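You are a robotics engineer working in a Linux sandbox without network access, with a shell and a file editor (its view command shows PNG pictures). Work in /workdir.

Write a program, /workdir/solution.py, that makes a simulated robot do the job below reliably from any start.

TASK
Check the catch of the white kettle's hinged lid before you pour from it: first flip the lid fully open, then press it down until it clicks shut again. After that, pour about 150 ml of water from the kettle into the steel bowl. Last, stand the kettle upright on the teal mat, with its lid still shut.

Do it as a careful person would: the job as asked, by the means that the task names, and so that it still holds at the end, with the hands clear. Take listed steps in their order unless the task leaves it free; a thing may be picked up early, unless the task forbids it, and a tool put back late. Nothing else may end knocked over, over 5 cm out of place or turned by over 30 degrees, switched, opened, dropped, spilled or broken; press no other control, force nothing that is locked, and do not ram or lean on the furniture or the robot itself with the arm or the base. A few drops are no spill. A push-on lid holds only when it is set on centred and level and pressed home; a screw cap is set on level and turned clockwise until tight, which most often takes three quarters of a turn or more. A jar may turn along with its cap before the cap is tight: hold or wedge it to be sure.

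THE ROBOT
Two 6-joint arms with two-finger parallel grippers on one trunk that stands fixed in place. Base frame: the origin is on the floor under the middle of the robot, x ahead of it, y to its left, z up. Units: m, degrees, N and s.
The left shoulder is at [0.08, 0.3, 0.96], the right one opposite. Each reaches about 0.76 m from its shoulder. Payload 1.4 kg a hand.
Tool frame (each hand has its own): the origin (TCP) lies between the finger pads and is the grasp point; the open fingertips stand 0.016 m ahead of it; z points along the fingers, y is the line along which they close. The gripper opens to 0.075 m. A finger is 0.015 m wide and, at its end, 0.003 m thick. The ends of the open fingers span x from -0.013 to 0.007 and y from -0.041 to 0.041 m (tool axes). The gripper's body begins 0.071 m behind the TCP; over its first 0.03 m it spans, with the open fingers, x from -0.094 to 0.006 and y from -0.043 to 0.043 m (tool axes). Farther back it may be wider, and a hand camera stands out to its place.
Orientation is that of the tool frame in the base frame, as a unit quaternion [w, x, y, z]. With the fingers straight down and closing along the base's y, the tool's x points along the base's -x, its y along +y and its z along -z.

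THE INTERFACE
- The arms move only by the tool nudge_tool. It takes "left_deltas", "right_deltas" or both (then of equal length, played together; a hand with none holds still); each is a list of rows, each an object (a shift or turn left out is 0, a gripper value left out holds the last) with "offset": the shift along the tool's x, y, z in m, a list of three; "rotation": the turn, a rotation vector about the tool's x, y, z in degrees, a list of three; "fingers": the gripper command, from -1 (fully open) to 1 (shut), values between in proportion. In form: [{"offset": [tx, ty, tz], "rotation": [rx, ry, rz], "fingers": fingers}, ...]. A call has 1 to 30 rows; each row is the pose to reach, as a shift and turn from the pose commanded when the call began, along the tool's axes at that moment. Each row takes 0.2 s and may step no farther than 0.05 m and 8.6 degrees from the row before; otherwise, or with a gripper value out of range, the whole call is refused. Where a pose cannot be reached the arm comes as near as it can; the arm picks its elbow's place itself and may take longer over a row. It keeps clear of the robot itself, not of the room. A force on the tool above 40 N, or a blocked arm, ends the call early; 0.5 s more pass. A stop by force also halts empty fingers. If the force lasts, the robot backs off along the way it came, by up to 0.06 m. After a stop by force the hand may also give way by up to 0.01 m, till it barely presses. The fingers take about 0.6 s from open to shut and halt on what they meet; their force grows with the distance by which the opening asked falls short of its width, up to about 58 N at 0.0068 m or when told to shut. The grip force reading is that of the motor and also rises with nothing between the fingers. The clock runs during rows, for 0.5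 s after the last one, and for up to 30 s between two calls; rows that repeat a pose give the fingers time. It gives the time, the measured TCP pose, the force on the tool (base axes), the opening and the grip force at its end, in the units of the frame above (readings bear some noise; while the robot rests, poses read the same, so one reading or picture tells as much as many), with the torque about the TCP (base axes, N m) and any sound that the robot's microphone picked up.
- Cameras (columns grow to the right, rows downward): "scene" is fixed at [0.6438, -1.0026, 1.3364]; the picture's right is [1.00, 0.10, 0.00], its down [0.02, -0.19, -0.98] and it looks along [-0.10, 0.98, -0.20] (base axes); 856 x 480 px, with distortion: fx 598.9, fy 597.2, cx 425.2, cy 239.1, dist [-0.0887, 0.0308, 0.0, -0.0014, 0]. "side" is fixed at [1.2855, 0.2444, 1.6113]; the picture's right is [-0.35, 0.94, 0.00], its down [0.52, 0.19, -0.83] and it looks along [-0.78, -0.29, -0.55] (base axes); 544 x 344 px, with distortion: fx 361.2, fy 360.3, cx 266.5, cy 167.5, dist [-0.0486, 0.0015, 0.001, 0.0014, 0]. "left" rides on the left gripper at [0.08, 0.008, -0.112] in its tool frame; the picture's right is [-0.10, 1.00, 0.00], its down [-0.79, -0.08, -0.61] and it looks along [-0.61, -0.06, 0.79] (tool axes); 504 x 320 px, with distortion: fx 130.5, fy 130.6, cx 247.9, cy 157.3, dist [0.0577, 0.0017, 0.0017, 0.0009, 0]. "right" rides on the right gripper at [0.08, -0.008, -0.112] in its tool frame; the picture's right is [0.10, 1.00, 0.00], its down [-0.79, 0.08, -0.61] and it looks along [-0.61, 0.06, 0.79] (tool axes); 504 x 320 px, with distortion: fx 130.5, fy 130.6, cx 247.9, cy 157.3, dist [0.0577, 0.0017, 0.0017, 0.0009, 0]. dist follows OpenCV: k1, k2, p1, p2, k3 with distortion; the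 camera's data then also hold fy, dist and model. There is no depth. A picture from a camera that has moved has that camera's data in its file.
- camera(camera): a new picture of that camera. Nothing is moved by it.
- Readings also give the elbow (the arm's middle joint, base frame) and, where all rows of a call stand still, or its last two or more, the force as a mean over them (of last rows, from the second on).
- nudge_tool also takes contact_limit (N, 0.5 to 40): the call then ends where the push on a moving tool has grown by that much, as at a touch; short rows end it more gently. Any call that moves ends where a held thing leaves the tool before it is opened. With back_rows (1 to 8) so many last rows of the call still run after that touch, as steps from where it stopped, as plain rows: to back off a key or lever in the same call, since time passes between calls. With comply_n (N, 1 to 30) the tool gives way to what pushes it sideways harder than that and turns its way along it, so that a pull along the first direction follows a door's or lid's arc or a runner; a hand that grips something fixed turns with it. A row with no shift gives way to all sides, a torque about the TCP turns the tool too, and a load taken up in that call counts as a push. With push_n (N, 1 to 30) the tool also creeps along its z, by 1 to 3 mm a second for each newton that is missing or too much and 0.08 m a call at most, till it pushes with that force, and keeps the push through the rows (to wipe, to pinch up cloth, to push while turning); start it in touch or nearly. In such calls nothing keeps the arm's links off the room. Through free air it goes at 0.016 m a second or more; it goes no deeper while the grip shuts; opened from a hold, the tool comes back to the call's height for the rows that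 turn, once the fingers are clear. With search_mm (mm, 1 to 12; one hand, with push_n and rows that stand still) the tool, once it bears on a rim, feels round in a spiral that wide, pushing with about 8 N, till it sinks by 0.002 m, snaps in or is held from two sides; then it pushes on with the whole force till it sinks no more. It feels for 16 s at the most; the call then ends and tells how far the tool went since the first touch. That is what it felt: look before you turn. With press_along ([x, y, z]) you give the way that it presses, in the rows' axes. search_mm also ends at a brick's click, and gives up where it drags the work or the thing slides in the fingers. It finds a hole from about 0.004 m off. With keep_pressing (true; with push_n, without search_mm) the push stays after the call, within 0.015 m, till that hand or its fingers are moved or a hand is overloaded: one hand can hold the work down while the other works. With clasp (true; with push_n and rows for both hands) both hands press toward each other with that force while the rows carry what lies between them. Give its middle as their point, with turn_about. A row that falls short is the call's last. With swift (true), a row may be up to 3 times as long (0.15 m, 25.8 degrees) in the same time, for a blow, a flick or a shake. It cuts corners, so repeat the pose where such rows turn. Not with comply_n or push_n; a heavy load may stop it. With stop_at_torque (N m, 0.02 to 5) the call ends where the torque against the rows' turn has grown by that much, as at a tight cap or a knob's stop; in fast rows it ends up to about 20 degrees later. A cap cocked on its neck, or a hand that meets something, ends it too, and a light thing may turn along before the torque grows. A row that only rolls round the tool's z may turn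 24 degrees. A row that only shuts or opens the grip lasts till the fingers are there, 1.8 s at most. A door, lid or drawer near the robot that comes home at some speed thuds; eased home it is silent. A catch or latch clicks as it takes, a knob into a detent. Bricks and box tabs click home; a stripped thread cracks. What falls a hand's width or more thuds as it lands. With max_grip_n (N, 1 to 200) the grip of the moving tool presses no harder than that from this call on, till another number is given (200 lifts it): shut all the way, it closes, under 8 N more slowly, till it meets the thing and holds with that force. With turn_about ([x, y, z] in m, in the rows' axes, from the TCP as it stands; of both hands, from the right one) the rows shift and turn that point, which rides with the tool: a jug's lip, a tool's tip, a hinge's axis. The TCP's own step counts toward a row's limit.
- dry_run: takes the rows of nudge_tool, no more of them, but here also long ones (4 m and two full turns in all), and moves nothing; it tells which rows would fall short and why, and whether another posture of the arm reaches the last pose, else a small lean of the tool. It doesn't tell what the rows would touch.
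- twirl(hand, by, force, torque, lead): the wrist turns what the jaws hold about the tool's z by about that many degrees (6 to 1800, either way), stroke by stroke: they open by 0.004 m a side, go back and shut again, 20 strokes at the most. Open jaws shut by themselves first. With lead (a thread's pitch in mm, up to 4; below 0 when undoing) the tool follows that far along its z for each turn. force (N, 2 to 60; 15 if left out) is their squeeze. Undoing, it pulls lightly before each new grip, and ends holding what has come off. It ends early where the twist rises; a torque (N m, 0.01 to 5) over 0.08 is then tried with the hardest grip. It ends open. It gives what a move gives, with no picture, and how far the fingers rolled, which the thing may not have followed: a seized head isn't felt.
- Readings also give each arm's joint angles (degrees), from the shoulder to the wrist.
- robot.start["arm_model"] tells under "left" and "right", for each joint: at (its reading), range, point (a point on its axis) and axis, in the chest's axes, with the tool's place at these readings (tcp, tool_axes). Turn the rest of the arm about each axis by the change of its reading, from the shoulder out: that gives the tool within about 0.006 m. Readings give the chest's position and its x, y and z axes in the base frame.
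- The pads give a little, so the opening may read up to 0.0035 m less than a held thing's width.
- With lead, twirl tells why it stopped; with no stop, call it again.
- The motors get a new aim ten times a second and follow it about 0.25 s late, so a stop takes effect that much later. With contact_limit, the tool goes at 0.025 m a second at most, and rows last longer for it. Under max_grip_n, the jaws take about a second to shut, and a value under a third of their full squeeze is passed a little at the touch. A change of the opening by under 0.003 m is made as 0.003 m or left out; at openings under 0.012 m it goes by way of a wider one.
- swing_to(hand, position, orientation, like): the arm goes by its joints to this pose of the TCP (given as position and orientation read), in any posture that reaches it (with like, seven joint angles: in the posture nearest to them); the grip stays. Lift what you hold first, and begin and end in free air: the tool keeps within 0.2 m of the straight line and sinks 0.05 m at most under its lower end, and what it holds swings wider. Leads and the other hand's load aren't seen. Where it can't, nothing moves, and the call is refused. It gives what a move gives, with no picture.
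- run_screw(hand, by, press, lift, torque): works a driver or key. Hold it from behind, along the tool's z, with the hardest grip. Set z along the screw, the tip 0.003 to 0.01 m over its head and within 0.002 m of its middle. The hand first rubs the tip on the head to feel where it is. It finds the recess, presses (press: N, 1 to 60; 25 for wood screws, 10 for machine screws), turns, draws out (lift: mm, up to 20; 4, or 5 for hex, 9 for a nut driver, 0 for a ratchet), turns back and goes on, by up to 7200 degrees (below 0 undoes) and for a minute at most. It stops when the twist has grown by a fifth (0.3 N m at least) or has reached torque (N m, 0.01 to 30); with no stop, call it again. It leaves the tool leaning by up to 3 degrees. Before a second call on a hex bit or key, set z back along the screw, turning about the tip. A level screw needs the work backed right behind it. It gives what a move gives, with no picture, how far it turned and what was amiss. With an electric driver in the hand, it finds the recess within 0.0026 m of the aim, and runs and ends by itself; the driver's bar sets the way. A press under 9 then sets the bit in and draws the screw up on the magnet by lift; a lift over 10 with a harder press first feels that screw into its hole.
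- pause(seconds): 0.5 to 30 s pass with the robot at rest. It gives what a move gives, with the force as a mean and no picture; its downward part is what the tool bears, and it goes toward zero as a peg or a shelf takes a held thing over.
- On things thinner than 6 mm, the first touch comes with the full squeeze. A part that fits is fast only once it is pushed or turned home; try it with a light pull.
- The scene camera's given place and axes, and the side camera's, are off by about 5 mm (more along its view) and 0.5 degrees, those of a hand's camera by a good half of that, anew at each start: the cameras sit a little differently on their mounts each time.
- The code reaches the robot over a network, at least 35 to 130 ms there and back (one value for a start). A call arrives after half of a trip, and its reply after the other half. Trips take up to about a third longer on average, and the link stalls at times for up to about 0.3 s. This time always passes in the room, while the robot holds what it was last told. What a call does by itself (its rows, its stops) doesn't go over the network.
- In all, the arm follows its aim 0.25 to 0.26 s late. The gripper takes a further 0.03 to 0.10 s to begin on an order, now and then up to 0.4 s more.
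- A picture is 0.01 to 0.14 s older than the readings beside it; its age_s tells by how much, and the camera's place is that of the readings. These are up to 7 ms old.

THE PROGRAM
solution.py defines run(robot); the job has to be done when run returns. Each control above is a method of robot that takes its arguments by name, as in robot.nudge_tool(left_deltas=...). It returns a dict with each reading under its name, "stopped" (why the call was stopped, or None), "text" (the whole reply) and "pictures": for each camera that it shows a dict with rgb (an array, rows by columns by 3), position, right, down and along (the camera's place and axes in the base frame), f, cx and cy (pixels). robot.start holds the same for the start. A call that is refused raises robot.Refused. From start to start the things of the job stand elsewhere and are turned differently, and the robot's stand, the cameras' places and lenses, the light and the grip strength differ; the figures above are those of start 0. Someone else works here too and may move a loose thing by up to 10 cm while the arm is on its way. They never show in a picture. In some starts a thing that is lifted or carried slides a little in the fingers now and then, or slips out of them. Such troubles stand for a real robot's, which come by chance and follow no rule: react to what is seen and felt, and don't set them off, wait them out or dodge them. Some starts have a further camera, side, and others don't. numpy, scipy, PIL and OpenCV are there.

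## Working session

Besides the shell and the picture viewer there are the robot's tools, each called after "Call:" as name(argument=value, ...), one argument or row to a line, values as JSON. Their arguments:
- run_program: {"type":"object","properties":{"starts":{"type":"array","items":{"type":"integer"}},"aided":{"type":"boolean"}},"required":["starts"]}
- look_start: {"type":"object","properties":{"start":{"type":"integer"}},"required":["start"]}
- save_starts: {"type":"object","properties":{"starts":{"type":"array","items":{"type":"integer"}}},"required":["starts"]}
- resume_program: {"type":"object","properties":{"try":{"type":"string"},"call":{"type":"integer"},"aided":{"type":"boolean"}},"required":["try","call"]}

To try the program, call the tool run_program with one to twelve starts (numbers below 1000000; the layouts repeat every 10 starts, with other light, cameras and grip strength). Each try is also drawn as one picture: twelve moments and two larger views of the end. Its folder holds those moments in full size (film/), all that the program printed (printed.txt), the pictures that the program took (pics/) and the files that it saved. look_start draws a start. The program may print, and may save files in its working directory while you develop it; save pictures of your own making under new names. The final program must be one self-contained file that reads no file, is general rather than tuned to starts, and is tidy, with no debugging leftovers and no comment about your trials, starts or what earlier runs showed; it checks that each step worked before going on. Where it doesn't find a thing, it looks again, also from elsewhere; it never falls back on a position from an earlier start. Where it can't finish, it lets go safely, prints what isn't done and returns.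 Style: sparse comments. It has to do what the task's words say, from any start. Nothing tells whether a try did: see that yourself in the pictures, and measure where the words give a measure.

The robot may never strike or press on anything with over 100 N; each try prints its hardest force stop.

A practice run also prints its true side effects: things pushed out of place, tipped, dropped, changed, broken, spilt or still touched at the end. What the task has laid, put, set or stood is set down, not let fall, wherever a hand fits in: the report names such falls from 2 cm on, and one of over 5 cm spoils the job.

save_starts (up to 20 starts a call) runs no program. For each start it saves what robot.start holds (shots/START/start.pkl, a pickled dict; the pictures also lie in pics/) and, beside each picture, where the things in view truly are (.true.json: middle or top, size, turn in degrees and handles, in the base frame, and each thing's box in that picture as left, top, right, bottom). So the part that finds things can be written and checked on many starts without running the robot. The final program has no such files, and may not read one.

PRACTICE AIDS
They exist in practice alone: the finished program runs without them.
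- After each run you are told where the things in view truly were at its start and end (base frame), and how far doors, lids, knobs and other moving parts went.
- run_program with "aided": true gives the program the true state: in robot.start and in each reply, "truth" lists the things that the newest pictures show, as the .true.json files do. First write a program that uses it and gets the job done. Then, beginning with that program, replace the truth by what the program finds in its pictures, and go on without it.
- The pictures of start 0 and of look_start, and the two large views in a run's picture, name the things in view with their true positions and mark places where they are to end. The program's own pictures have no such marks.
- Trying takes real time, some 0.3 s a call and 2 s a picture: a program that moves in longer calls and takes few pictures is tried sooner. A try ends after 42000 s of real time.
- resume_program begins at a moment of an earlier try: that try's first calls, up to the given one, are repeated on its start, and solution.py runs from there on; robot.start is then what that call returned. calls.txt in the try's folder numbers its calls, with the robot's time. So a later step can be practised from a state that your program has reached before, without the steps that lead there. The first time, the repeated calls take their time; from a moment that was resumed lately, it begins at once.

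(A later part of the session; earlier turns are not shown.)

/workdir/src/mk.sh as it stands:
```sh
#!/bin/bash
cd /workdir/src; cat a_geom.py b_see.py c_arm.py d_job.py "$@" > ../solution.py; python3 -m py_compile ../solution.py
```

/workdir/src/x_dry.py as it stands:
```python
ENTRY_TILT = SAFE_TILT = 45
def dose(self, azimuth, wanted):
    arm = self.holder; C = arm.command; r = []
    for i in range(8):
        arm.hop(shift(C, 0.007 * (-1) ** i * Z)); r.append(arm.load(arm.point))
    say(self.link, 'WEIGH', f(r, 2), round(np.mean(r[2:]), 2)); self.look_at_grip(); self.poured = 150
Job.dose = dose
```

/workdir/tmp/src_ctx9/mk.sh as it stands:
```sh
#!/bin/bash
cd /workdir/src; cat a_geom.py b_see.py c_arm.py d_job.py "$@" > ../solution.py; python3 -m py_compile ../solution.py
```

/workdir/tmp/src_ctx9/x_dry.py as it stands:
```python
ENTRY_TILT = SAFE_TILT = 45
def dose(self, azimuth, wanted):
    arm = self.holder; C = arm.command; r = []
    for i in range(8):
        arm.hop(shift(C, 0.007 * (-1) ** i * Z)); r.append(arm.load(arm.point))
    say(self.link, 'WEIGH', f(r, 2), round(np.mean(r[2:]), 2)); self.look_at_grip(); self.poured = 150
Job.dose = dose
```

```bash
cd /workdir/runs; grep -v "mount" 046_start142/log.txt | cut -c1-200 | head -120
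```

```text
[   0.0     0 #0] == withdraw gaps 0.0749 0.0749
[   2.4     2 #1] == withdraw gaps 0.0749 0.0749
[   4.8     8 #3] find bowl [ 0.545 -0.157  0.900] [0.85] [[0.546, -0.155, 0.962]]
[   4.8     9 #3] find kettle [0.479 0.243 0.900] [0.67]  lid -0.0 [0.484, 0.241, 1.099] yaw -177.0 tilt 0 foot 0.9
[   4.8     9 #3]    yaw -175
[   4.8     9 #3] == start_over gaps 0.0749 0.0749
[   8.7    12 #5]   sight l 0.84 K [0.496 0.221 0.913] yaw -176 up [-0.04  0.07] tool [ 0.065 -0.014  0.276]  lid -0.0 [0.484, 0.241, 1.099] yaw -177.0 tilt 0 foot 0.9
[   8.7    14 #6] find kettle [0.479 0.243 0.900] [0.67]  lid -0.0 [0.484, 0.241, 1.099] yaw -177.0 tilt 0 foot 0.9
[   8.7    14 #6]    yaw -176
[  14.6    18 #9]   sight r 0.81 K [0.474 0.237 0.890] yaw -179 up [ 0.08 -0.02] tool [0.150 0.077 0.194]  lid -0.0 [0.484, 0.241, 1.099] yaw -177.0 tilt 0 foot 0.9
[  17.0    21 #12]   sight r 0.79 K [0.482 0.234 0.893] yaw -179 up [0.08 0.00] tool [0.133 0.065 0.103]  lid -0.0 [0.484, 0.241, 1.099] yaw -177.0 tilt 0 foot 0.9
[  18.3    23 #14]   sight r 0.76 K [0.479 0.236 0.895] yaw -180 up [ 0.07 -0.00] tool [0.121 0.039 0.093]  lid -0.0 [0.484, 0.241, 1.099] yaw -177.0 tilt 0 foot 0.9
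[  20.4    25 #17]   sight r 0.73 K [0.479 0.237 0.895] yaw -178 up [ 0.07 -0.01] tool [ 0.124 -0.017  0.091]  lid -0.0 [0.484, 0.241, 1.099] yaw -177.0 tilt 0 foot 0.9
[  25.9    31 #24]   grip r 0.65 0.021 held [ 0.125 -0.013  0.088] [ 0.02 -0.96 -0.26] com [ 0.0028 -0.1170 -0.0122] K [0.481 0.236 0.897] up [ 0.07 -0.02  1.00] W 11  lid -0.0 [0.483, 0.241, 1.099] y
[  25.9    31 #24] calibrated [ 0.8 -0.1  0.4  0.6 -0.1 -4.3]
[  25.9    31 #24] == take_handle gaps 0.0749 0.021
[  25.9    32 #25]   sight l 0.79 K [0.493 0.221 0.911] yaw -177 up [-0.01  0.07] tool [0.032 0.001 0.276]  lid -0.0 [0.483, 0.241, 1.099] yaw -177.0 tilt 0 foot 0.9
[  27.4    34 #27]   sight l 0.85 K [0.498 0.224 0.908] yaw -176 up [-0.03  0.07] tool [-0.003  0.005  0.269]  lid -0.0 [0.483, 0.241, 1.099] yaw -177.0 tilt 0 foot 0.9
[  29.9    38 #31]   sight l 0.87 K [0.498 0.225 0.909] yaw -176 up [-0.04  0.07] tool [-0.003  0.000  0.259]  lid -0.0 [0.483, 0.241, 1.099] yaw -177.0 tilt 0 foot 0.9
[  31.8    41 #34]   sight l 0.79 K [0.496 0.227 0.909] yaw -176 up [-0.03  0.07] tool [-0.002  0.000  0.237]  lid -0.0 [0.483, 0.241, 1.099] yaw -177.0 tilt 0 foot 0.9
[  32.8    43 #36]   sight l 0.75 K [0.498 0.228 0.909] yaw -175 up [-0.04  0.06] tool [-0.003 -0.001  0.226]  lid -0.0 [0.483, 0.241, 1.099] yaw -177.0 tilt 0 foot 0.9
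[  35.9    47 #39]      go l F 0.0 at [0.4921 0.2425 1.1298] err [ 0. -0.  0.] lag [ 0.0  0.0 -0.0  0.0 -0.0 -0.1] 0.0227
[  35.9    48 #40]   sight l 0.77 K [0.497 0.228 0.908] yaw -175 up [-0.04  0.06] tool [-0.004 -0.000  0.222]  lid 0.0 [0.483, 0.241, 1.099] yaw -177.0 tilt 0 foot 0.9
[  35.9    48 #40] == take_knob gaps 0.0227 0.021
[  36.9    49 #41]      go r F 0.0 at [0.3618 0.2449 0.9931] err [ 2. -0. -2.] lag [ 0.0  0.4 -0.2 -0.2  0.2  0.2] 0.021
[  37.8    51 #42]      go l F -4.0 at [0.4923 0.2409 1.1310] err [ 0. -2.  1.] lag [ 0.3  1.3  0.7  3.6 -0.1  0.0] 0.0227
[  38.5    52 #43]      go r F 2.0 at [0.3609 0.2450 0.9918] err [ 1.  0. -4.] lag [ 0.1 -0.5 -0.8 -3.1  0.4 -1.1] 0.021
[  39.3    53 #44]      go l F -6.0 at [0.4926 0.2425 1.1316] err [ 1. -0.  2.] lag [ 0.0  1.8  1.3  5.1 -0.3 -0.1] 0.0227
[  40.2    54 #45]      go r F 4.0 at [0.3612 0.2445 0.9910] err [ 1. -0. -4.] lag [ 0.0 -1.4 -1.6 -5.9  0.2 -2.6] 0.021
[  41.0    55 #46]      go l F -8.0 at [0.4927 0.2418 1.1321] err [ 1. -1.  2.] lag [ 0.1  2.4  1.8  6.8 -0.4 -0.1] 0.0227
[  41.8    57 #47]      go r F 6.0 at [0.3602 0.2444 0.9899] err [ 0. -1. -6.] lag [ 0.1 -2.3 -2.2 -8.8  0.3 -3.8] 0.021
[  42.6    58 #48]      go l F -10.0 at [0.4930 0.2418 1.1331] err [ 1. -1.  3.] lag [ 0.1  2.9  2.4  8.3 -0.4 -0.0] 0.0227
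[  43.4    60 #49]      go r F 8.0 at [0.3597 0.2438 0.9885] err [-0. -1. -7.] lag [  0.1  -3.3  -3.0 -11.3   0.5  -4.9] 0.021
[  44.2    61 #50]      go l F -12.0 at [0.4932 0.2421 1.1338] err [ 1. -1.  4.] lag [-0.0  3.5  2.9  9.9 -0.7 -0.1] 0.0227
[  45.0    63 #51]      go r F 10.0 at [0.3594 0.2434 0.9866] err [-0. -2. -9.] lag [  0.1  -4.2  -3.6 -14.3   0.6  -6.1] 0.021
[  45.9    64 #52]      go l F -14.0 at [0.4934 0.2417 1.1341] err [ 1. -1.  4.] lag [ 0.1  4.2  3.2 11.7 -0.7 -0.1] 0.0227
[  46.7    66 #53]      go r F 12.0 at [0.3585 0.2435 0.9855] err [ -1.  -1. -10.] lag [  0.2  -5.1  -4.3 -17.1   0.6  -7.6] 0.021
[  47.5    67 #54]      go l F -16.0 at [0.4937 0.2416 1.1345] err [ 2. -1.  5.] lag [ 0.1  4.7  3.8 13.3 -0.7 -0.1] 0.0227
[  48.3    69 #55]      go r F 14.0 at [0.3586 0.2429 0.9843] err [ -1.  -2. -11.] lag [  0.1  -6.0  -4.9 -20.1   0.6  -9.1] 0.021
[  49.1    71 #56]      go l F -18.0 at [0.4937 0.2412 1.1351] err [ 2. -2.  5.] lag [ 0.1  5.3  4.3 14.9 -0.9 -0.0] 0.0227
[  49.9    72 #57]      go r F 16.0 at [0.3579 0.2420 0.9809] err [ -2.  -3. -15.] lag [  0.1  -6.9  -5.4 -22.8   0.6 -10.6] 0.021
[  50.7    73 #58]      go l F -20.0 at [0.4939 0.2422 1.1363] err [ 2. -1.  7.] lag [-0.0  5.9  4.5 16.9 -1.0 -0.0] 0.0227
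[  51.5    75 #59]      go r F 18.0 at [0.3572 0.2419 0.9796] err [ -3.  -3. -16.] lag [  0.1  -7.7  -6.2 -25.4   0.6 -12.1] 0.0213
[  52.3    76 #60]      go l F -22.0 at [0.5046 0.2382 1.2179] err [13. -5. 88.] lag [ 0.3  1.7  2.6  9.2 -1.0 -0.0] 0.0241
[  53.3    78 #61] >> nudge_tool ['stopped in row 1 (left hand): the held thing left the tool; the commanded pose is now the measured one']
[  58.5    87 #67] TROUBLE in pull_catch the catch hasn't let go best 0  lid 0.0 [0.483, 0.241, 1.099] yaw -177.0 tilt 0 foot 0.9
[  58.5    87 #67] TROUBLE in check_lid the catch hasn't let go best 0  lid 0.0 [0.483, 0.241, 1.099] yaw -177.0 tilt 0 foot 0.9
Trying again: the catch hasn't let go.
[  59.2    88 #68]      go l F 0.0 at [0.5133 0.2394 1.2729] err [0. 0. 0.] lag [-0.0 -0.0 -0.0 -0.0 -0.0 -0.0] 0.0
[  62.8    94 #70] == withdraw gaps 0.0483 0.021
[  66.0    98 #72]      go r F 0.0 at [0.3696 0.2392 0.9922] err [ 1. -1. -0.] lag [-0.2  0.1 -0.2  0.2 -0.1  0.1] 0.021
[  69.2   101 #74] == withdraw gaps 0.0483 0.049
[  73.4   104 #76] find bowl [ 0.545 -0.157  0.900] [0.84] [[0.546, -0.155, 0.962]]
[  73.4   104 #76] find kettle [0.489 0.236 0.900] [0.67]  lid 2.9 [0.492, 0.236, 1.102] yaw -176.0 tilt 0 foot 0.9
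[  73.4   105 #76]    yaw -175
[  73.4   105 #76] == start_over gaps 0.0483 0.049
[  75.7   107 #78]   sight l 0.81 K [0.510 0.216 0.917] yaw -176 up [-0.06  0.07] tool [ 0.063 -0.016  0.269]  lid 2.9 [0.492, 0.236, 1.102] yaw -176.0 tilt 0 foot 0.9
[  75.7   108 #79] find kettle [0.491 0.235 0.900] [0.67]  lid 2.9 [0.492, 0.236, 1.102] yaw -176.0 tilt 0 foot 0.9
[  75.7   108 #79]    yaw -176
[  81.7   112 #82]   sight r 0.71 K [0.483 0.225 0.891] yaw -178 up [0.07 0.02] tool [0.146 0.079 0.193]  lid 2.9 [0.492, 0.236, 1.102] yaw -176.0 tilt 0 foot 0.9
[  83.9   114 #85]   sight r 0.8 K [0.491 0.229 0.893] yaw -176 up [0.07 0.00] tool [0.137 0.063 0.105]  lid 2.9 [0.492, 0.236, 1.102] yaw -176.0 tilt 0 foot 0.9
[  85.9   116 #88]   sight r 0.78 K [0.488 0.231 0.894] yaw -176 up [0.08 0.00] tool [0.122 0.034 0.095]  lid 2.9 [0.492, 0.236, 1.102] yaw -176.0 tilt 0 foot 0.9
[  87.8   119 #91]   sight r 0.77 K [0.487 0.232 0.895] yaw -176 up [0.07 0.01] tool [ 0.124 -0.013  0.092]  lid 2.9 [0.492, 0.236, 1.102] yaw -176.0 tilt 0 foot 0.9
[  89.2   121 #93]   grip r 0.63 0.0213 held [ 0.126 -0.012  0.092] [ 0.04 -0.97 -0.25] com [ 0.0075 -0.1185 -0.0133] K [0.487 0.237 0.898] up [0.02 0.02 1.00] W 11  lid 2.9 [0.492, 0.236, 1.102] yaw 
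[  89.2   121 #93] calibrated [ 0.5  0.0  0.6 -0.8 -0.2 -4.3]
[  89.2   121 #93] == take_handle gaps 0.0483 0.0213
[  89.2   121 #94]   sight l 0.79 K [0.510 0.216 0.914] yaw -176 up [-0.06  0.07] tool [ 0.028 -0.001  0.276]  lid 2.9 [0.492, 0.236, 1.102] yaw -176.0 tilt 0 foot 0.9
[  90.5   123 #96]   sight l 0.89 K [0.513 0.219 0.912] yaw -177 up [-0.06  0.07] tool [-0.001  0.003  0.269]  lid 2.9 [0.492, 0.236, 1.102] yaw -176.0 tilt 0 foot 0.9
[  92.3   126 #99]   sight l 0.85 K [0.513 0.220 0.913] yaw -175 up [-0.07  0.07] tool [-0.004  0.001  0.258]  lid 2.9 [0.492, 0.236, 1.102] yaw -176.0 tilt 0 foot 0.9
[  93.3   128 #101]   sight l 0.77 K [0.513 0.220 0.913] yaw -175 up [-0.07  0.06] tool [-0.005 -0.001  0.238]  lid 2.9 [0.492, 0.236, 1.102] yaw -176.0 tilt 0 foot 0.9
[  95.1   131 #104]   sight l 0.78 K [0.514 0.221 0.912] yaw -175 up [-0.08  0.06] tool [-0.005  0.000  0.226]  lid 2.9 [0.492, 0.236, 1.102] yaw -176.0 tilt 0 foot 0.9
[  98.1   136 #107]      go l F 0.0 at [0.5024 0.2367 1.1330] err [ 0.  1. -0.] lag [-0.1 -0.1  0.2 -0.3  0.1 -0.0] 0.0227
[  98.1   137 #108]   sight l 0.79 K [0.514 0.223 0.912] yaw -175 up [-0.08  0.06] tool [-0.007  0.000  0.222]  lid 2.9 [0.492, 0.236, 1.102] yaw -176.0 tilt 0 foot 0.9
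[  98.1   137 #108] == take_knob gaps 0.0227 0.0213
[  99.0   138 #109]      go r F 0.0 at [0.3690 0.2370 0.9960] err [0. 1. 1.] lag [-0.2 -0.8  0.2 -0.0 -0.4 -0.2] 0.0213
[  99.8   139 #110]      go l F -4.0 at [0.5024 0.2372 1.1348] err [0. 2. 1.] lag [-0.2  1.2  1.0  3.5 -0.3 -0.1] 0.0227
[ 100.6   140 #111]      go r F 2.0 at [0.3683 0.2368 0.9947] err [-1.  1. -0.] lag [-0.2 -1.7 -0.6 -2.6 -0.5 -1.7] 0.0213
[ 101.4   141 #112]      go l F -6.0 at [0.5025 0.2359 1.1358] err [1. 0. 2.] lag [-0.0  1.7  1.5  5.2 -0.2 -0.1] 0.0227
[ 102.2   143 #113]      go r F 4.0 at [0.3678 0.2367 0.9941] err [-1.  0. -1.] lag [-0.1 -2.6 -1.6 -4.8 -0.3 -3.3] 0.0213
[ 103.2   144 #114]      go l F -8.0 at [0.4996 0.2357 1.1437] err [-2.  0. 10.] lag [ 0.1  1.4  1.9  7.0 -0.3 -0.1] 0.0227
[ 104.0   145 #115]      go r F 6.0 at [0.3681 0.2365 0.9925] err [-1.  0. -2.] lag [-0.2 -3.3 -2.6 -7.6 -0.4 -4.7] 0.0213
[ 104.8   147 #116]      go l F -10.0 at [0.4983 0.2360 1.1481] err [-4.  0. 15.] lag [ 0.0  1.6  2.2  8.9 -0.7 -0.3] 0.0227
[ 105.6   148 #117]      go r F 8.0 at [0.3677 0.2366 0.9915] err [-1.  0. -3.] lag [ -0.2  -4.3  -3.1 -10.8  -0.2  -5.6] 0.0213
[ 106.4   150 #118]      go l F -12.0 at [0.4965 0.2359 1.1535] err [-5.  0. 20.] lag [ 0.0  1.8  2.2 11.0 -0.9 -0.4] 0.0227
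[ 107.4   151 #119]      go l F 0.0 at [0.4943 0.2354 1.1506] err [-2. -1. -3.] lag [ 0.2 -0.1  0.4  0.4  0.2  0.0] 0.0227
[ 109.9   156 #123] popped gaps 0.0227 0.0213 errL [-2.  0. -3.] errR [1. 2. 1.] F [0. 0. 0.] [0. 0. 0.]  lid 17.0 [0.49, 0.236, 1.116] yaw -177.0 tilt 0 foot 0.9
[ 113.6   163 #126] swung 102 est 83.5 gaps 0.0234 0.0213 errL [13.  1. 18.] errR [-2.  2. -1.] F [0. 0. 0.] [0. 0. 0.]  lid 82.0 [0.435, 0.236, 1.157] yaw -175.0 tilt 2 foot 0.898
[ 116.5   168 #128] swung -2 est 4.5 gaps 0.0234 0.0213 errL [ 1. -1.  7.] errR [0. 2. 1.] F [0. 0. 0.] [0. 0. 0.]  lid 6.8 [0.492, 0.237, 1.106] yaw -176.0 tilt 0 foot 0.9
[ 118.4   170 #130]      go l F 4.0 at [0.5018 0.2392 1.1317] err [ 3. -1.  1.] lag [ 0.1 -1.4 -0.5 -4.9  0.3 -0.1] 0.0227
[ 119.2   172 #131]      go l F 8.0 at [0.5015 0.2388 1.1298] err [ 3. -1. -1.] lag [ 0.2 -2.3 -1.9 -8.0  0.7  0.0] 0.0227
[ 120.0   173 #132]      go l F 12.0 at [0.5003 0.2389 1.1278] err [ 1. -1. -3.] lag [  0.2  -3.4  -2.9 -11.2   0.9   0.0] 0.0227
[ 120.8   174 #133]      go r F 0.0 at [0.3695 0.2384 0.9963] err [ 0. -0.  0.] lag [-0.1  0.0 -0.1  0.1 -0.1 -0.0] 0.0213
[ 124.0   178 #135] == withdraw gaps 0.0227 0.0483
[ 129.8   187 #138] >> swing_to ['heard: click']
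[ 129.8   187 #138]      go l F 20.0 at [0.5001 0.2394 1.1213] err [  1.  -1. -10.] lag [  0.1  -5.3  -5.0 -17.9   1.3   0.1] 0.0227
[ 131.4   189 #139]      go l F 0.0 at [0.5032 0.2389 1.1299] err [ 4. -1. -1.] lag [ 0.1  0.4  0.1 -1.0  0.0 -0.1] 0.0227
[ 131.4   190 #140] pressed gaps 0.0227 0.0483 errL [ 4. -1. -1.] errR [3. 1. 1.] F [0. 0. 0.] [0. 0. 0.]  lid -0.0 [0.492, 0.237, 1.099] yaw -176.0 tilt 0 foot 0.9
[ 132.3   191 #141]      go l F 0.0 at [0.5034 0.2388 1.1297] err [ 0. -0. -0.] lag [-0.1 -0.0  0.1 -0.1 -0.2 -0.1] 0.0227
[ 134.5   193 #143] == withdraw gaps 0.049 0.0483
[ 136.9   195 #144] == check_lid gaps 0.049 0.0483
[ 141.1   199 #146]   sight r 0.82 K [0.482 0.234 0.890] yaw -179 up [ 0.08 -0.02] tool [0.148 0.081 0.192]  lid -0.0 [0.492, 0.237, 1.099] yaw -176.0 tilt 0 foot 0.9
[ 143.4   201 #149]   sight r 0.79 K [0.491 0.231 0.892] yaw -178 up [0.08 0.01] tool [0.135 0.064 0.103]  lid -0.0 [0.492, 0.237, 1.099] yaw -176.0 tilt 0 foot 0.9
[ 144.6   203 #151]   sight r 0.76 K [0.488 0.233 0.895] yaw -179 up [ 0.08 -0.00] tool [0.121 0.038 0.092]  lid -0.0 [0.492, 0.237, 1.099] yaw -176.0 tilt 0 foot 0.9
[ 146.6   205 #154]   sight r 0.72 K [0.487 0.234 0.895] yaw -176 up [0.07 0.00] tool [ 0.124 -0.018  0.091]  lid -0.0 [0.492, 0.237, 1.099] yaw -176.0 tilt 0 foot 0.9
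[ 149.0   209 #157]   grip r 0.6 0.021 held [ 0.125 -0.014  0.091] [ 0.02 -0.97 -0.25] com [ 0.0061 -0.1177 -0.0126] K [0.494 0.237 0.902] up [-0.00  0.01  1.00] W 11  lid -0.0 [0.491, 0.237, 1.099] y
[ 149.0   209 #157] calibrated [ 0.4  0.1  0.6 -1.1 -0.3 -3.6]
[ 149.0   209 #157] == take_handle gaps 0.049 0.021
[ 149.0   209 #158]   grip r 0.61 0.021 held [ 0.126 -0.012  0.090] [ 0.04 -0.97 -0.25] com [ 0.0077 -0.1184 -0.0138] K [0.492 0.235 0.899] up [0.03 0.01 1.00] W 11  lid -0.0 [0.491, 0.237, 1.099] yaw
[ 151.7   213 #161]      go r F -8.2 at [0.3706 0.2410 0.9993] err [1. 1. 4.] lag [-0.0  3.8  2.5 10.7  0.2  4.5] 0.021
[ 155.0   218 #165]      go r F -11.0 at [0.3715 0.2406 1.0433] err [  3.   1. -12.] lag [-0.1  6.1  4.6 13.5  0.4  6.3] 0.021
[ 155.0   219 #166]   grip r 0.62 0.021 held [ 0.127 -0.011  0.090] [ 0.05 -0.96 -0.28] com [ 0.0084 -0.1184 -0.0135] K [0.494 0.238 0.946] up [ 0.04 -0.02  1.00] W 11  lid -0.0 [0.494, 0.241, 1.136] 
[ 155.0   219 #166] == lift gaps 0.049 0.021
[ 155.0   219 #167]   grip r 0.63 0.021 held [ 0.127 -0.009  0.090] [ 0.06 -0.96 -0.29] com [ 0.0081 -0.1187 -0.0126] K [0.494 0.240 0.946] up [ 0.04 -0.03  1.00] W 11  lid -0.0 [0.494, 0.241, 1.136] 
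[ 157.7   224 #171] find bowl [ 0.545 -0.157  0.900] [0.83] [[0.546, -0.155, 0.962]]
[ 157.7   225 #172]   grip r 0.65 0.021 held [ 0.127 -0.008  0.089] [ 0.07 -0.96 -0.28] com [ 0.0076 -0.1182 -0.0131] K [0.461 0.195 1.050] up [0.01 0.02 1.00] W 11  lid -0.0 [0.455, 0.206, 1.242] yaw
[ 157.7   225 #172] pour az -70
[ 166.3   242 #183] find bowl [ 0.545 -0.158  0.900] [0.81] [[0.546, -0.155, 0.962]]
[ 166.3   243 #184]   grip r 0.6 0.021 held [ 0.127 -0.007  0.089] [ 0.07 -0.96 -0.29] com [ 0.0069 -0.1189 -0.0125] K [0.459 0.074 1.110] up [ 0.24 -0.67  0.70] W 11  lid -0.0 [0.502, -0.049, 1.254] 
[ 174.4   256 #193] WEIGH [11.22 11.02 10.76 10.92 10.98 11.07 10.82 11.12] 10.95
[ 174.4   257 #194]   grip r 0.61 0.021 held [ 0.128 -0.006  0.089] [ 0.08 -0.95 -0.29] com [ 0.0069 -0.1192 -0.0124] K [0.460 0.075 1.051] up [ 0.25 -0.66  0.71] W 11  lid -0.0 [0.506, -0.046, 1.196]
```

```bash
cd /workdir/src; ./mk.sh x_log.py x_dry.py
```

```text
(no output)
```

Call:
run_program(
  starts=[180,181,182,183,184,185,186,187,188,189,215,173],
  aided=true,
)

```text
start 180: the program ran to its end; ended at 243 s after 261 calls; force stops 0; side effects: none; picture: runs/047_start180/film.png
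truly, at the start (base frame, m): kettle lid middle [0.467, 0.134, 1.099], turned to -0.0 degrees (shut 0.0, open 82.0); kettle middle [0.495, 0.133, 0.998], turned -3.0 degrees; steel mixing bowl middle [0.498, -0.248, 0.962], turned 97.0 degrees; silicone mat middle [0.749, 0.045, 0.903], turned 90.0 degrees; silicone spatula middle [0.468, -0.531, 0.906], turned -90.0 degrees; kettle switch middle [0.515, 0.035, 0.922], turned to -0.0 degrees (shut 0.0, open 14.0); medium glass beaker middle [0.701, 0.24, 0.947], turned -102.0 degrees; rinsing beaker middle [0.724, 0.367, 0.963], turned -82.0 degrees; cream jar lid middle [0.665, -0.55, 0.949], turned -80.0 degrees
truly, at the end (base frame, m): kettle lid middle [0.747, 0.027, 1.105], turned to -0.0 degrees (shut 0.0, open 82.0); kettle middle [0.723, 0.014, 1.004], turned -151.0 degrees; steel mixing bowl middle [0.498, -0.248, 0.962], turned 97.0 degrees; silicone mat middle [0.749, 0.045, 0.903], turned 90.0 degrees; silicone spatula middle [0.468, -0.531, 0.906], turned -90.0 degrees
truly, parts that move: kettle lid turns from 0 (shut) to 82 (open) degrees: -0 at the start, -0 to 82 on the way, -0 at the end; kettle switch turns from 0 (shut) to 14 (open) degrees: -0 at the start, -0 to -0 on the way, 0 at the end; blender run button slides from 0 (shut) to 3 (open) mm: -0 at the start, -0 to -0 on the way, -0 at the end; blender speed switch slides from 0 (shut) to 13 (open) mm: 0 at the start, 0 to 0 on the way, 0 at the end
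[ 159.3   301 #164] WEIGH [11.90 11.03 11.50 11.19 11.31 11.37 11.30 11.37] 11.34
[ 242.7   433 #261] OFF 0.013
Done, with about 150 ml poured.

start 181: the program ran to its end; ended at 242 s after 273 calls; force stops 0; side effects: none; picture: runs/047_start181/film.png
truly, at the start (base frame, m): kettle lid middle [0.472, 0.164, 1.099], turned to -0.0 degrees (shut 0.0, open 82.0); kettle middle [0.491, 0.144, 0.998], turned -45.0 degrees; steel mixing bowl middle [0.498, -0.234, 0.962], turned -78.0 degrees; silicone mat middle [0.7, 0.044, 0.903], turned -90.0 degrees; silicone spatula middle [0.468, -0.531, 0.906], turned -90.0 degrees; kettle switch middle [0.44, 0.058, 0.922], turned to -0.0 degrees (shut 0.0, open 14.0); medium glass beaker middle [0.701, 0.223, 0.947], turned -102.0 degrees; rinsing beaker middle [0.724, 0.35, 0.963], turned -82.0 degrees; cream jar lid middle [0.665, -0.55, 0.949], turned -80.0 degrees
truly, at the end (base frame, m): kettle lid middle [0.688, 0.046, 1.105], turned to -0.0 degrees (shut 0.0, open 82.0); kettle middle [0.661, 0.038, 1.004], turned -161.0 degrees; steel mixing bowl middle [0.498, -0.234, 0.962], turned -78.0 degrees; silicone mat middle [0.7, 0.044, 0.903], turned -90.0 degrees; silicone spatula middle [0.468, -0.531, 0.906], turned -90.0 degrees
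truly, parts that move: kettle lid turns from 0 (shut) to 82 (open) degrees: -0 at the start, -0 to 82 on the way, -0 at the end; kettle switch turns from 0 (shut) to 14 (open) degrees: -0 at the start, -0 to -0 on the way, 0 at the end
[ 152.1   258 #170] WEIGH [11.42 11.30 11.29 11.19 11.21 11.19 11.30 11.36] 11.26
[ 241.3   647 #273] OFF 0.008
Done, with about 150 ml poured.

start 182: the program ran to its end; ended at 169 s after 213 calls; force stops 0; side effects: none; picture: runs/047_start182/film.png
truly, at the start (base frame, m): kettle lid middle [0.484, 0.241, 1.099], turned to -0.0 degrees (shut 0.0, open 82.0); kettle middle [0.456, 0.24, 0.998], turned -177.0 degrees; steel mixing bowl middle [0.546, -0.155, 0.962], turned -142.0 degrees; silicone mat middle [0.713, 0.143, 0.903], turned 102.0 degrees; silicone spatula middle [0.468, -0.481, 0.906], turned -90.0 degrees; kettle switch middle [0.427, 0.336, 0.922], turned to -0.0 degrees (shut 0.0, open 14.0); cream jar lid middle [0.665, -0.5, 0.949], turned -80.0 degrees; cream jar middle [0.665, -0.5, 0.926], turned -80.0 degrees; cream jar lid middle [0.645, -0.625, 0.949], turned -60.0 degrees
truly, at the end (base frame, m): kettle lid middle [0.697, 0.147, 1.105], turned to -0.0 degrees (shut 0.0, open 82.0); kettle middle [0.672, 0.134, 1.004], turned -151.0 degrees; steel mixing bowl middle [0.546, -0.155, 0.962], turned -142.0 degrees; silicone mat middle [0.713, 0.143, 0.903], turned 102.0 degrees; silicone spatula middle [0.468, -0.481, 0.906], turned -90.0 degrees
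truly, parts that move: kettle lid turns from 0 (shut) to 82 (open) degrees: -0 at the start, -0 to 82 on the way, -0 at the end; kettle switch turns from 0 (shut) to 14 (open) degrees: -0 at the start, -0 to -0 on the way, 0 at the end
[  92.2   193 #115] WEIGH [11.31 10.88 10.96 10.87 10.91 10.94 10.81 11.03] 10.92
[ 154.4   441 #199]   OFF unseen grip l 0.79 0.022 held [0.119 0.007 0.117] [-0.44  0.90  0.10] com [0.0366 0.
[ 168.7   461 #213] OFF 0.012
Done, with about 150 ml poured.

start 183: the program ran to its end; ended at 170 s after 205 calls; force stops 0; side effects: none; picture: runs/047_start183/film.png
truly, at the start (base frame, m): kettle lid middle [0.448, 0.152, 1.099], turned to -0.0 degrees (shut 0.0, open 82.0); kettle middle [0.42, 0.159, 0.998], turned 167.0 degrees; steel mixing bowl middle [0.582, -0.218, 0.962], turned 85.0 degrees; silicone mat middle [0.743, 0.044, 0.903], turned -3.0 degrees; kettle switch middle [0.419, 0.259, 0.922], turned to -0.0 degrees (shut 0.0, open 14.0); silicone spatula middle [0.468, -0.531, 0.906], turned -90.0 degrees; medium glass beaker middle [0.701, 0.248, 0.947], turned -102.0 degrees; rinsing beaker middle [0.724, 0.375, 0.963], turned -82.0 degrees; cream jar lid middle [0.665, -0.55, 0.949], turned -80.0 degrees
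truly, at the end (base frame, m): kettle lid middle [0.732, 0.042, 1.105], turned to -0.0 degrees (shut 0.0, open 82.0); kettle middle [0.708, 0.029, 1.004], turned -150.0 degrees; steel mixing bowl middle [0.582, -0.218, 0.962], turned 85.0 degrees; silicone mat middle [0.743, 0.044, 0.903], turned -3.0 degrees; silicone spatula middle [0.468, -0.531, 0.906], turned -90.0 degrees
truly, parts that move: kettle lid turns from 0 (shut) to 82 (open) degrees: -0 at the start, -0 to 82 on the way, -0 at the end; kettle switch turns from 0 (shut) to 14 (open) degrees: -0 at the start, -0 to -0 on the way, 0 at the end; blender run button slides from 0 (shut) to 3 (open) mm: -0 at the start, -0 to -0 on the way, -0 at the end
[  97.0   186 #116] WEIGH [11.47 11.02 11.20 10.99 11.21 11.06 11.26 10.97] 11.12
[ 170.0   300 #205] OFF 0.006
Done, with about 150 ml poured.

start 184: the program ran to its end; ended at 225 s after 240 calls; force stops 0; side effects: none; picture: runs/047_start184/film.png
truly, at the start (base frame, m): kettle lid middle [0.493, 0.021, 1.099], turned to -0.0 degrees (shut 0.0, open 82.0); kettle middle [0.484, -0.006, 0.998], turned -109.0 degrees; steel mixing bowl middle [0.51, -0.353, 0.962], turned 2.0 degrees; silicone mat middle [0.7, -0.058, 0.903], turned -90.0 degrees; silicone spatula middle [0.468, -0.631, 0.906], turned -90.0 degrees; kettle switch middle [0.384, 0.004, 0.922], turned to -0.0 degrees (shut 0.0, open 14.0); rinsing beaker middle [0.724, 0.248, 0.963], turned -82.0 degrees; medium glass beaker middle [0.701, 0.121, 0.947], turned -102.0 degrees
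truly, at the end (base frame, m): kettle lid middle [0.692, -0.057, 1.105], turned to -0.0 degrees (shut 0.0, open 82.0); kettle middle [0.673, -0.036, 1.004], turned 135.0 degrees; steel mixing bowl middle [0.51, -0.353, 0.962], turned 2.0 degrees; silicone mat middle [0.7, -0.058, 0.903], turned -90.0 degrees; silicone spatula middle [0.468, -0.631, 0.906], turned -90.0 degrees
truly, parts that move: kettle lid turns from 0 (shut) to 82 (open) degrees: -0 at the start, -0 to 82 on the way, -0 at the end; kettle switch turns from 0 (shut) to 14 (open) degrees: -0 at the start, -0 to -0 on the way, 0 at the end
[ 190.1   367 #197] WEIGH [11.31 10.87 11.15 11.09 10.71 11.09 11.03 11.00] 11.01
[ 224.3   424 #239] OFF 0.007
Done, with about 150 ml poured.

start 185: the program ran to its end; ended at 223 s after 260 calls; force stops 0; side effects: none; picture: runs/047_start185/film.png
truly, at the start (base frame, m): kettle lid middle [0.439, 0.095, 1.099], turned to -0.0 degrees (shut 0.0, open 82.0); kettle middle [0.433, 0.123, 0.998], turned 103.0 degrees; steel mixing bowl middle [0.455, -0.21, 0.962], turned -177.0 degrees; silicone mat middle [0.716, -0.019, 0.903], turned 9.0 degrees; kettle switch middle [0.522, 0.168, 0.922], turned to -0.0 degrees (shut 0.0, open 14.0); silicone spatula middle [0.468, -0.581, 0.906], turned -90.0 degrees; medium glass beaker middle [0.701, 0.188, 0.947], turned -102.0 degrees; rinsing beaker middle [0.724, 0.315, 0.963], turned -82.0 degrees
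truly, at the end (base frame, m): kettle lid middle [0.714, -0.017, 1.105], turned to -0.0 degrees (shut 0.0, open 82.0); kettle middle [0.688, -0.027, 1.004], turned -158.0 degrees; steel mixing bowl middle [0.455, -0.21, 0.962], turned -177.0 degrees; silicone mat middle [0.716, -0.019, 0.903], turned 9.0 degrees; silicone spatula middle [0.468, -0.581, 0.906], turned -90.0 degrees
truly, parts that move: kettle lid turns from 0 (shut) to 82 (open) degrees: -0 at the start, -0 to 82 on the way, -0 at the end; kettle switch turns from 0 (shut) to 14 (open) degrees: -0 at the start, -0 to -0 on the way, 0 at the end
[ 141.5   239 #159] WEIGH [11.15 10.82 10.83 11.06 11.06 10.78 10.95 10.85] 10.92
[ 222.5   367 #259] OFF 0.005
Done, with about 150 ml poured.

start 186: the program ran to its end; ended at 193 s after 232 calls; force stops 0; side effects: none; picture: runs/047_start186/film.png
truly, at the start (base frame, m): kettle lid middle [0.543, 0.227, 1.099], turned to -0.0 degrees (shut 0.0, open 82.0); kettle middle [0.542, 0.199, 0.998], turned -90.0 degrees; steel mixing bowl middle [0.478, -0.252, 0.962], turned -101.0 degrees; silicone mat middle [0.754, 0.14, 0.903], turned -175.0 degrees; kettle switch middle [0.446, 0.174, 0.922], turned to -0.0 degrees (shut 0.0, open 14.0); silicone spatula middle [0.468, -0.581, 0.906], turned -90.0 degrees; medium glass beaker middle [0.701, 0.315, 0.947], turned -102.0 degrees; rinsing beaker middle [0.724, 0.442, 0.963], turned -82.0 degrees
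truly, at the end (base frame, m): kettle lid middle [0.755, 0.127, 1.105], turned to -0.0 degrees (shut 0.0, open 82.0); kettle middle [0.732, 0.11, 1.004], turned -142.0 degrees; steel mixing bowl middle [0.478, -0.252, 0.962], turned -101.0 degrees; silicone mat middle [0.754, 0.14, 0.903], turned -175.0 degrees; silicone spatula middle [0.468, -0.581, 0.906], turned -90.0 degrees
truly, parts that move: kettle lid turns from 0 (shut) to 82 (open) degrees: -0 at the start, -0 to 82 on the way, -0 at the end; kettle switch turns from 0 (shut) to 14 (open) degrees: -0 at the start, -0 to -0 on the way, 0 at the end
[ 120.6   242 #142] WEIGH [11.42 10.95 11.03 10.99 11.00 11.08 10.94 11.07] 11.02
[ 193.2   359 #232] OFF 0.008
Done, with about 150 ml poured.

start 187: the program ran to its end; ended at 230 s after 259 calls; force stops 0; side effects: none; picture: runs/047_start187/film.png
truly, at the start (base frame, m): kettle lid middle [0.424, 0.178, 1.099], turned to -0.0 degrees (shut 0.0, open 82.0); kettle middle [0.417, 0.15, 0.998], turned -102.0 degrees; steel mixing bowl middle [0.461, -0.22, 0.962], turned -34.0 degrees; silicone mat middle [0.709, 0.119, 0.903], turned -155.0 degrees; kettle switch middle [0.318, 0.148, 0.922], turned to -0.0 degrees (shut 0.0, open 14.0); silicone spatula middle [0.468, -0.581, 0.906], turned -90.0 degrees; medium glass beaker middle [0.701, 0.312, 0.947], turned -102.0 degrees; rinsing beaker middle [0.724, 0.439, 0.963], turned -82.0 degrees
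truly, at the end (base frame, m): kettle lid middle [0.702, 0.105, 1.105], turned to -0.0 degrees (shut 0.0, open 82.0); kettle middle [0.68, 0.088, 1.004], turned -142.0 degrees; steel mixing bowl middle [0.461, -0.22, 0.962], turned -34.0 degrees; silicone mat middle [0.709, 0.119, 0.903], turned -155.0 degrees; silicone spatula middle [0.468, -0.581, 0.906], turned -90.0 degrees
truly, parts that move: kettle lid turns from 0 (shut) to 82 (open) degrees: -0 at the start, -0 to 82 on the way, -0 at the end; kettle switch turns from 0 (shut) to 14 (open) degrees: -0 at the start, -0 to -0 on the way, 0 at the end
[ 144.1   265 #153] WEIGH [12.02 11.42 11.49 11.50 11.39 11.16 11.32 11.51] 11.39
[ 229.6   397 #258] OFF 0.009
Done, with about 150 ml poured.

start 188: the program ran to its end; ended at 257 s after 298 calls; force stops 0; side effects: none; picture: runs/047_start188/film.png
truly, at the start (base frame, m): kettle lid middle [0.459, 0.247, 1.099], turned to -0.0 degrees (shut 0.0, open 82.0); kettle middle [0.455, 0.219, 0.998], turned -97.0 degrees; steel mixing bowl middle [0.561, -0.165, 0.962], turned 1.0 degrees; silicone mat middle [0.734, 0.19, 0.903], turned -23.0 degrees; kettle switch middle [0.357, 0.206, 0.922], turned to -0.0 degrees (shut 0.0, open 14.0); silicone spatula middle [0.468, -0.481, 0.906], turned -90.0 degrees; medium glass beaker middle [0.654, 0.379, 0.947], turned -102.0 degrees; cream jar lid middle [0.665, -0.5, 0.949], turned -80.0 degrees; cream jar middle [0.665, -0.5, 0.926], turned -80.0 degrees; cream jar lid middle [0.645, -0.625, 0.949], turned -60.0 degrees
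truly, at the end (base frame, m): kettle lid middle [0.725, 0.185, 1.105], turned to -0.0 degrees (shut 0.0, open 82.0); kettle middle [0.705, 0.166, 1.004], turned -136.0 degrees; steel mixing bowl middle [0.561, -0.165, 0.962], turned 1.0 degrees; silicone mat middle [0.734, 0.19, 0.903], turned -23.0 degrees; silicone spatula middle [0.468, -0.481, 0.906], turned -90.0 degrees
truly, parts that move: kettle lid turns from 0 (shut) to 82 (open) degrees: -0 at the start, -0 to 82 on the way, -0 at the end; kettle switch turns from 0 (shut) to 14 (open) degrees: -0 at the start, -0 to -0 on the way, 0 at the end
Trying again: the left arm was stopped (stopped in row 1 (left hand): the held thing left the tool; the comman
[ 182.7   345 #204] WEIGH [11.14 10.77 10.95 10.89 10.73 10.82 10.94 10.98] 10.88
[ 256.8   454 #297] OFF 0.008
Done, with about 150 ml poured.

start 189: the program ran to its end; ended at 167 s after 207 calls; force stops 0; side effects: none; picture: runs/047_start189/film.png
truly, at the start (base frame, m): kettle lid middle [0.5, 0.165, 1.099], turned to -0.0 degrees (shut 0.0, open 82.0); kettle middle [0.476, 0.151, 0.998], turned -150.0 degrees; steel mixing bowl middle [0.647, -0.166, 0.962], turned 154.0 degrees; silicone mat middle [0.7, 0.171, 0.903], turned -90.0 degrees; kettle switch middle [0.406, 0.222, 0.922], turned to -0.0 degrees (shut 0.0, open 14.0); silicone spatula middle [0.468, -0.581, 0.906], turned -90.0 degrees; medium glass beaker middle [0.701, 0.35, 0.947], turned -102.0 degrees
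truly, at the end (base frame, m): kettle lid middle [0.698, 0.167, 1.105], turned to -0.0 degrees (shut 0.0, open 82.0); kettle middle [0.674, 0.154, 1.004], turned -151.0 degrees; steel mixing bowl middle [0.647, -0.166, 0.962], turned 154.0 degrees; silicone mat middle [0.7, 0.171, 0.903], turned -90.0 degrees; silicone spatula middle [0.468, -0.581, 0.906], turned -90.0 degrees
truly, parts that move: kettle lid turns from 0 (shut) to 82 (open) degrees: -0 at the start, -0 to 82 on the way, -0 at the end; kettle switch turns from 0 (shut) to 14 (open) degrees: -0 at the start, -0 to -0 on the way, 0 at the end
[ 102.9   209 #126] WEIGH [10.70 10.88 10.59 10.85 10.50 10.87 10.51 10.78] 10.68
[ 167.3   312 #207] OFF 0.003
Done, with about 150 ml poured.

start 215: the program ran to its end; ended at 189 s after 234 calls; force stops 0; side effects: none; picture: runs/047_start215/film.png
truly, at the start (base frame, m): kettle lid middle [0.439, 0.095, 1.099], turned to -0.0 degrees (shut 0.0, open 82.0); kettle middle [0.433, 0.123, 0.998], turned 103.0 degrees; steel mixing bowl middle [0.455, -0.21, 0.962], turned -177.0 degrees; silicone mat middle [0.716, -0.019, 0.903], turned 9.0 degrees; kettle switch middle [0.522, 0.168, 0.922], turned to -0.0 degrees (shut 0.0, open 14.0); silicone spatula middle [0.468, -0.581, 0.906], turned -90.0 degrees; medium glass beaker middle [0.701, 0.188, 0.947], turned -102.0 degrees; rinsing beaker middle [0.724, 0.315, 0.963], turned -82.0 degrees
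truly, at the end (base frame, m): kettle lid middle [0.719, -0.013, 1.105], turned to -0.0 degrees (shut 0.0, open 82.0); kettle middle [0.693, -0.023, 1.004], turned -159.0 degrees; steel mixing bowl middle [0.455, -0.21, 0.962], turned -177.0 degrees; silicone mat middle [0.716, -0.019, 0.903], turned 9.0 degrees; silicone spatula middle [0.468, -0.581, 0.906], turned -90.0 degrees
truly, parts that move: kettle lid turns from 0 (shut) to 82 (open) degrees: -0 at the start, -0 to 82 on the way, -0 at the end; kettle switch turns from 0 (shut) to 14 (open) degrees: -0 at the start, -0 to -0 on the way, 0 at the end
[ 105.3   236 #127] WEIGH [11.16 11.02 11.19 11.10 11.09 11.02 10.93 11.09] 11.07
[ 189.1   371 #234] OFF 0.008
Done, with about 150 ml poured.

start 173: the program ran to its end; ended at 176 s after 208 calls; force stops 0; side effects: none; picture: runs/047_start173/film.png
truly, at the start (base frame, m): kettle lid middle [0.448, 0.152, 1.099], turned to -0.0 degrees (shut 0.0, open 82.0); kettle middle [0.42, 0.159, 0.998], turned 167.0 degrees; steel mixing bowl middle [0.582, -0.218, 0.962], turned 85.0 degrees; silicone mat middle [0.743, 0.044, 0.903], turned -3.0 degrees; kettle switch middle [0.419, 0.259, 0.922], turned to -0.0 degrees (shut 0.0, open 14.0); silicone spatula middle [0.468, -0.531, 0.906], turned -90.0 degrees; medium glass beaker middle [0.701, 0.248, 0.947], turned -102.0 degrees; rinsing beaker middle [0.724, 0.375, 0.963], turned -82.0 degrees; cream jar lid middle [0.665, -0.55, 0.949], turned -80.0 degrees
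truly, at the end (base frame, m): kettle lid middle [0.734, 0.036, 1.105], turned to -0.0 degrees (shut 0.0, open 82.0); kettle middle [0.709, 0.024, 1.004], turned -152.0 degrees; steel mixing bowl middle [0.582, -0.218, 0.962], turned 85.0 degrees; silicone mat middle [0.743, 0.044, 0.903], turned -3.0 degrees; silicone spatula middle [0.468, -0.531, 0.906], turned -90.0 degrees
truly, parts that move: kettle lid turns from 0 (shut) to 82 (open) degrees: -0 at the start, -0 to 82 on the way, -0 at the end; kettle switch turns from 0 (shut) to 14 (open) degrees: -0 at the start, -0 to -0 on the way, 0 at the end; blender run button slides from 0 (shut) to 3 (open) mm: -0 at the start, -0 to -0 on the way, -0 at the end
[ 101.0   192 #119] WEIGH [11.43 10.98 10.96 11.02 10.86 10.93 10.93 10.86] 10.93
[ 175.9   309 #208] OFF 0.006
Done, with about 150 ml poured.
```

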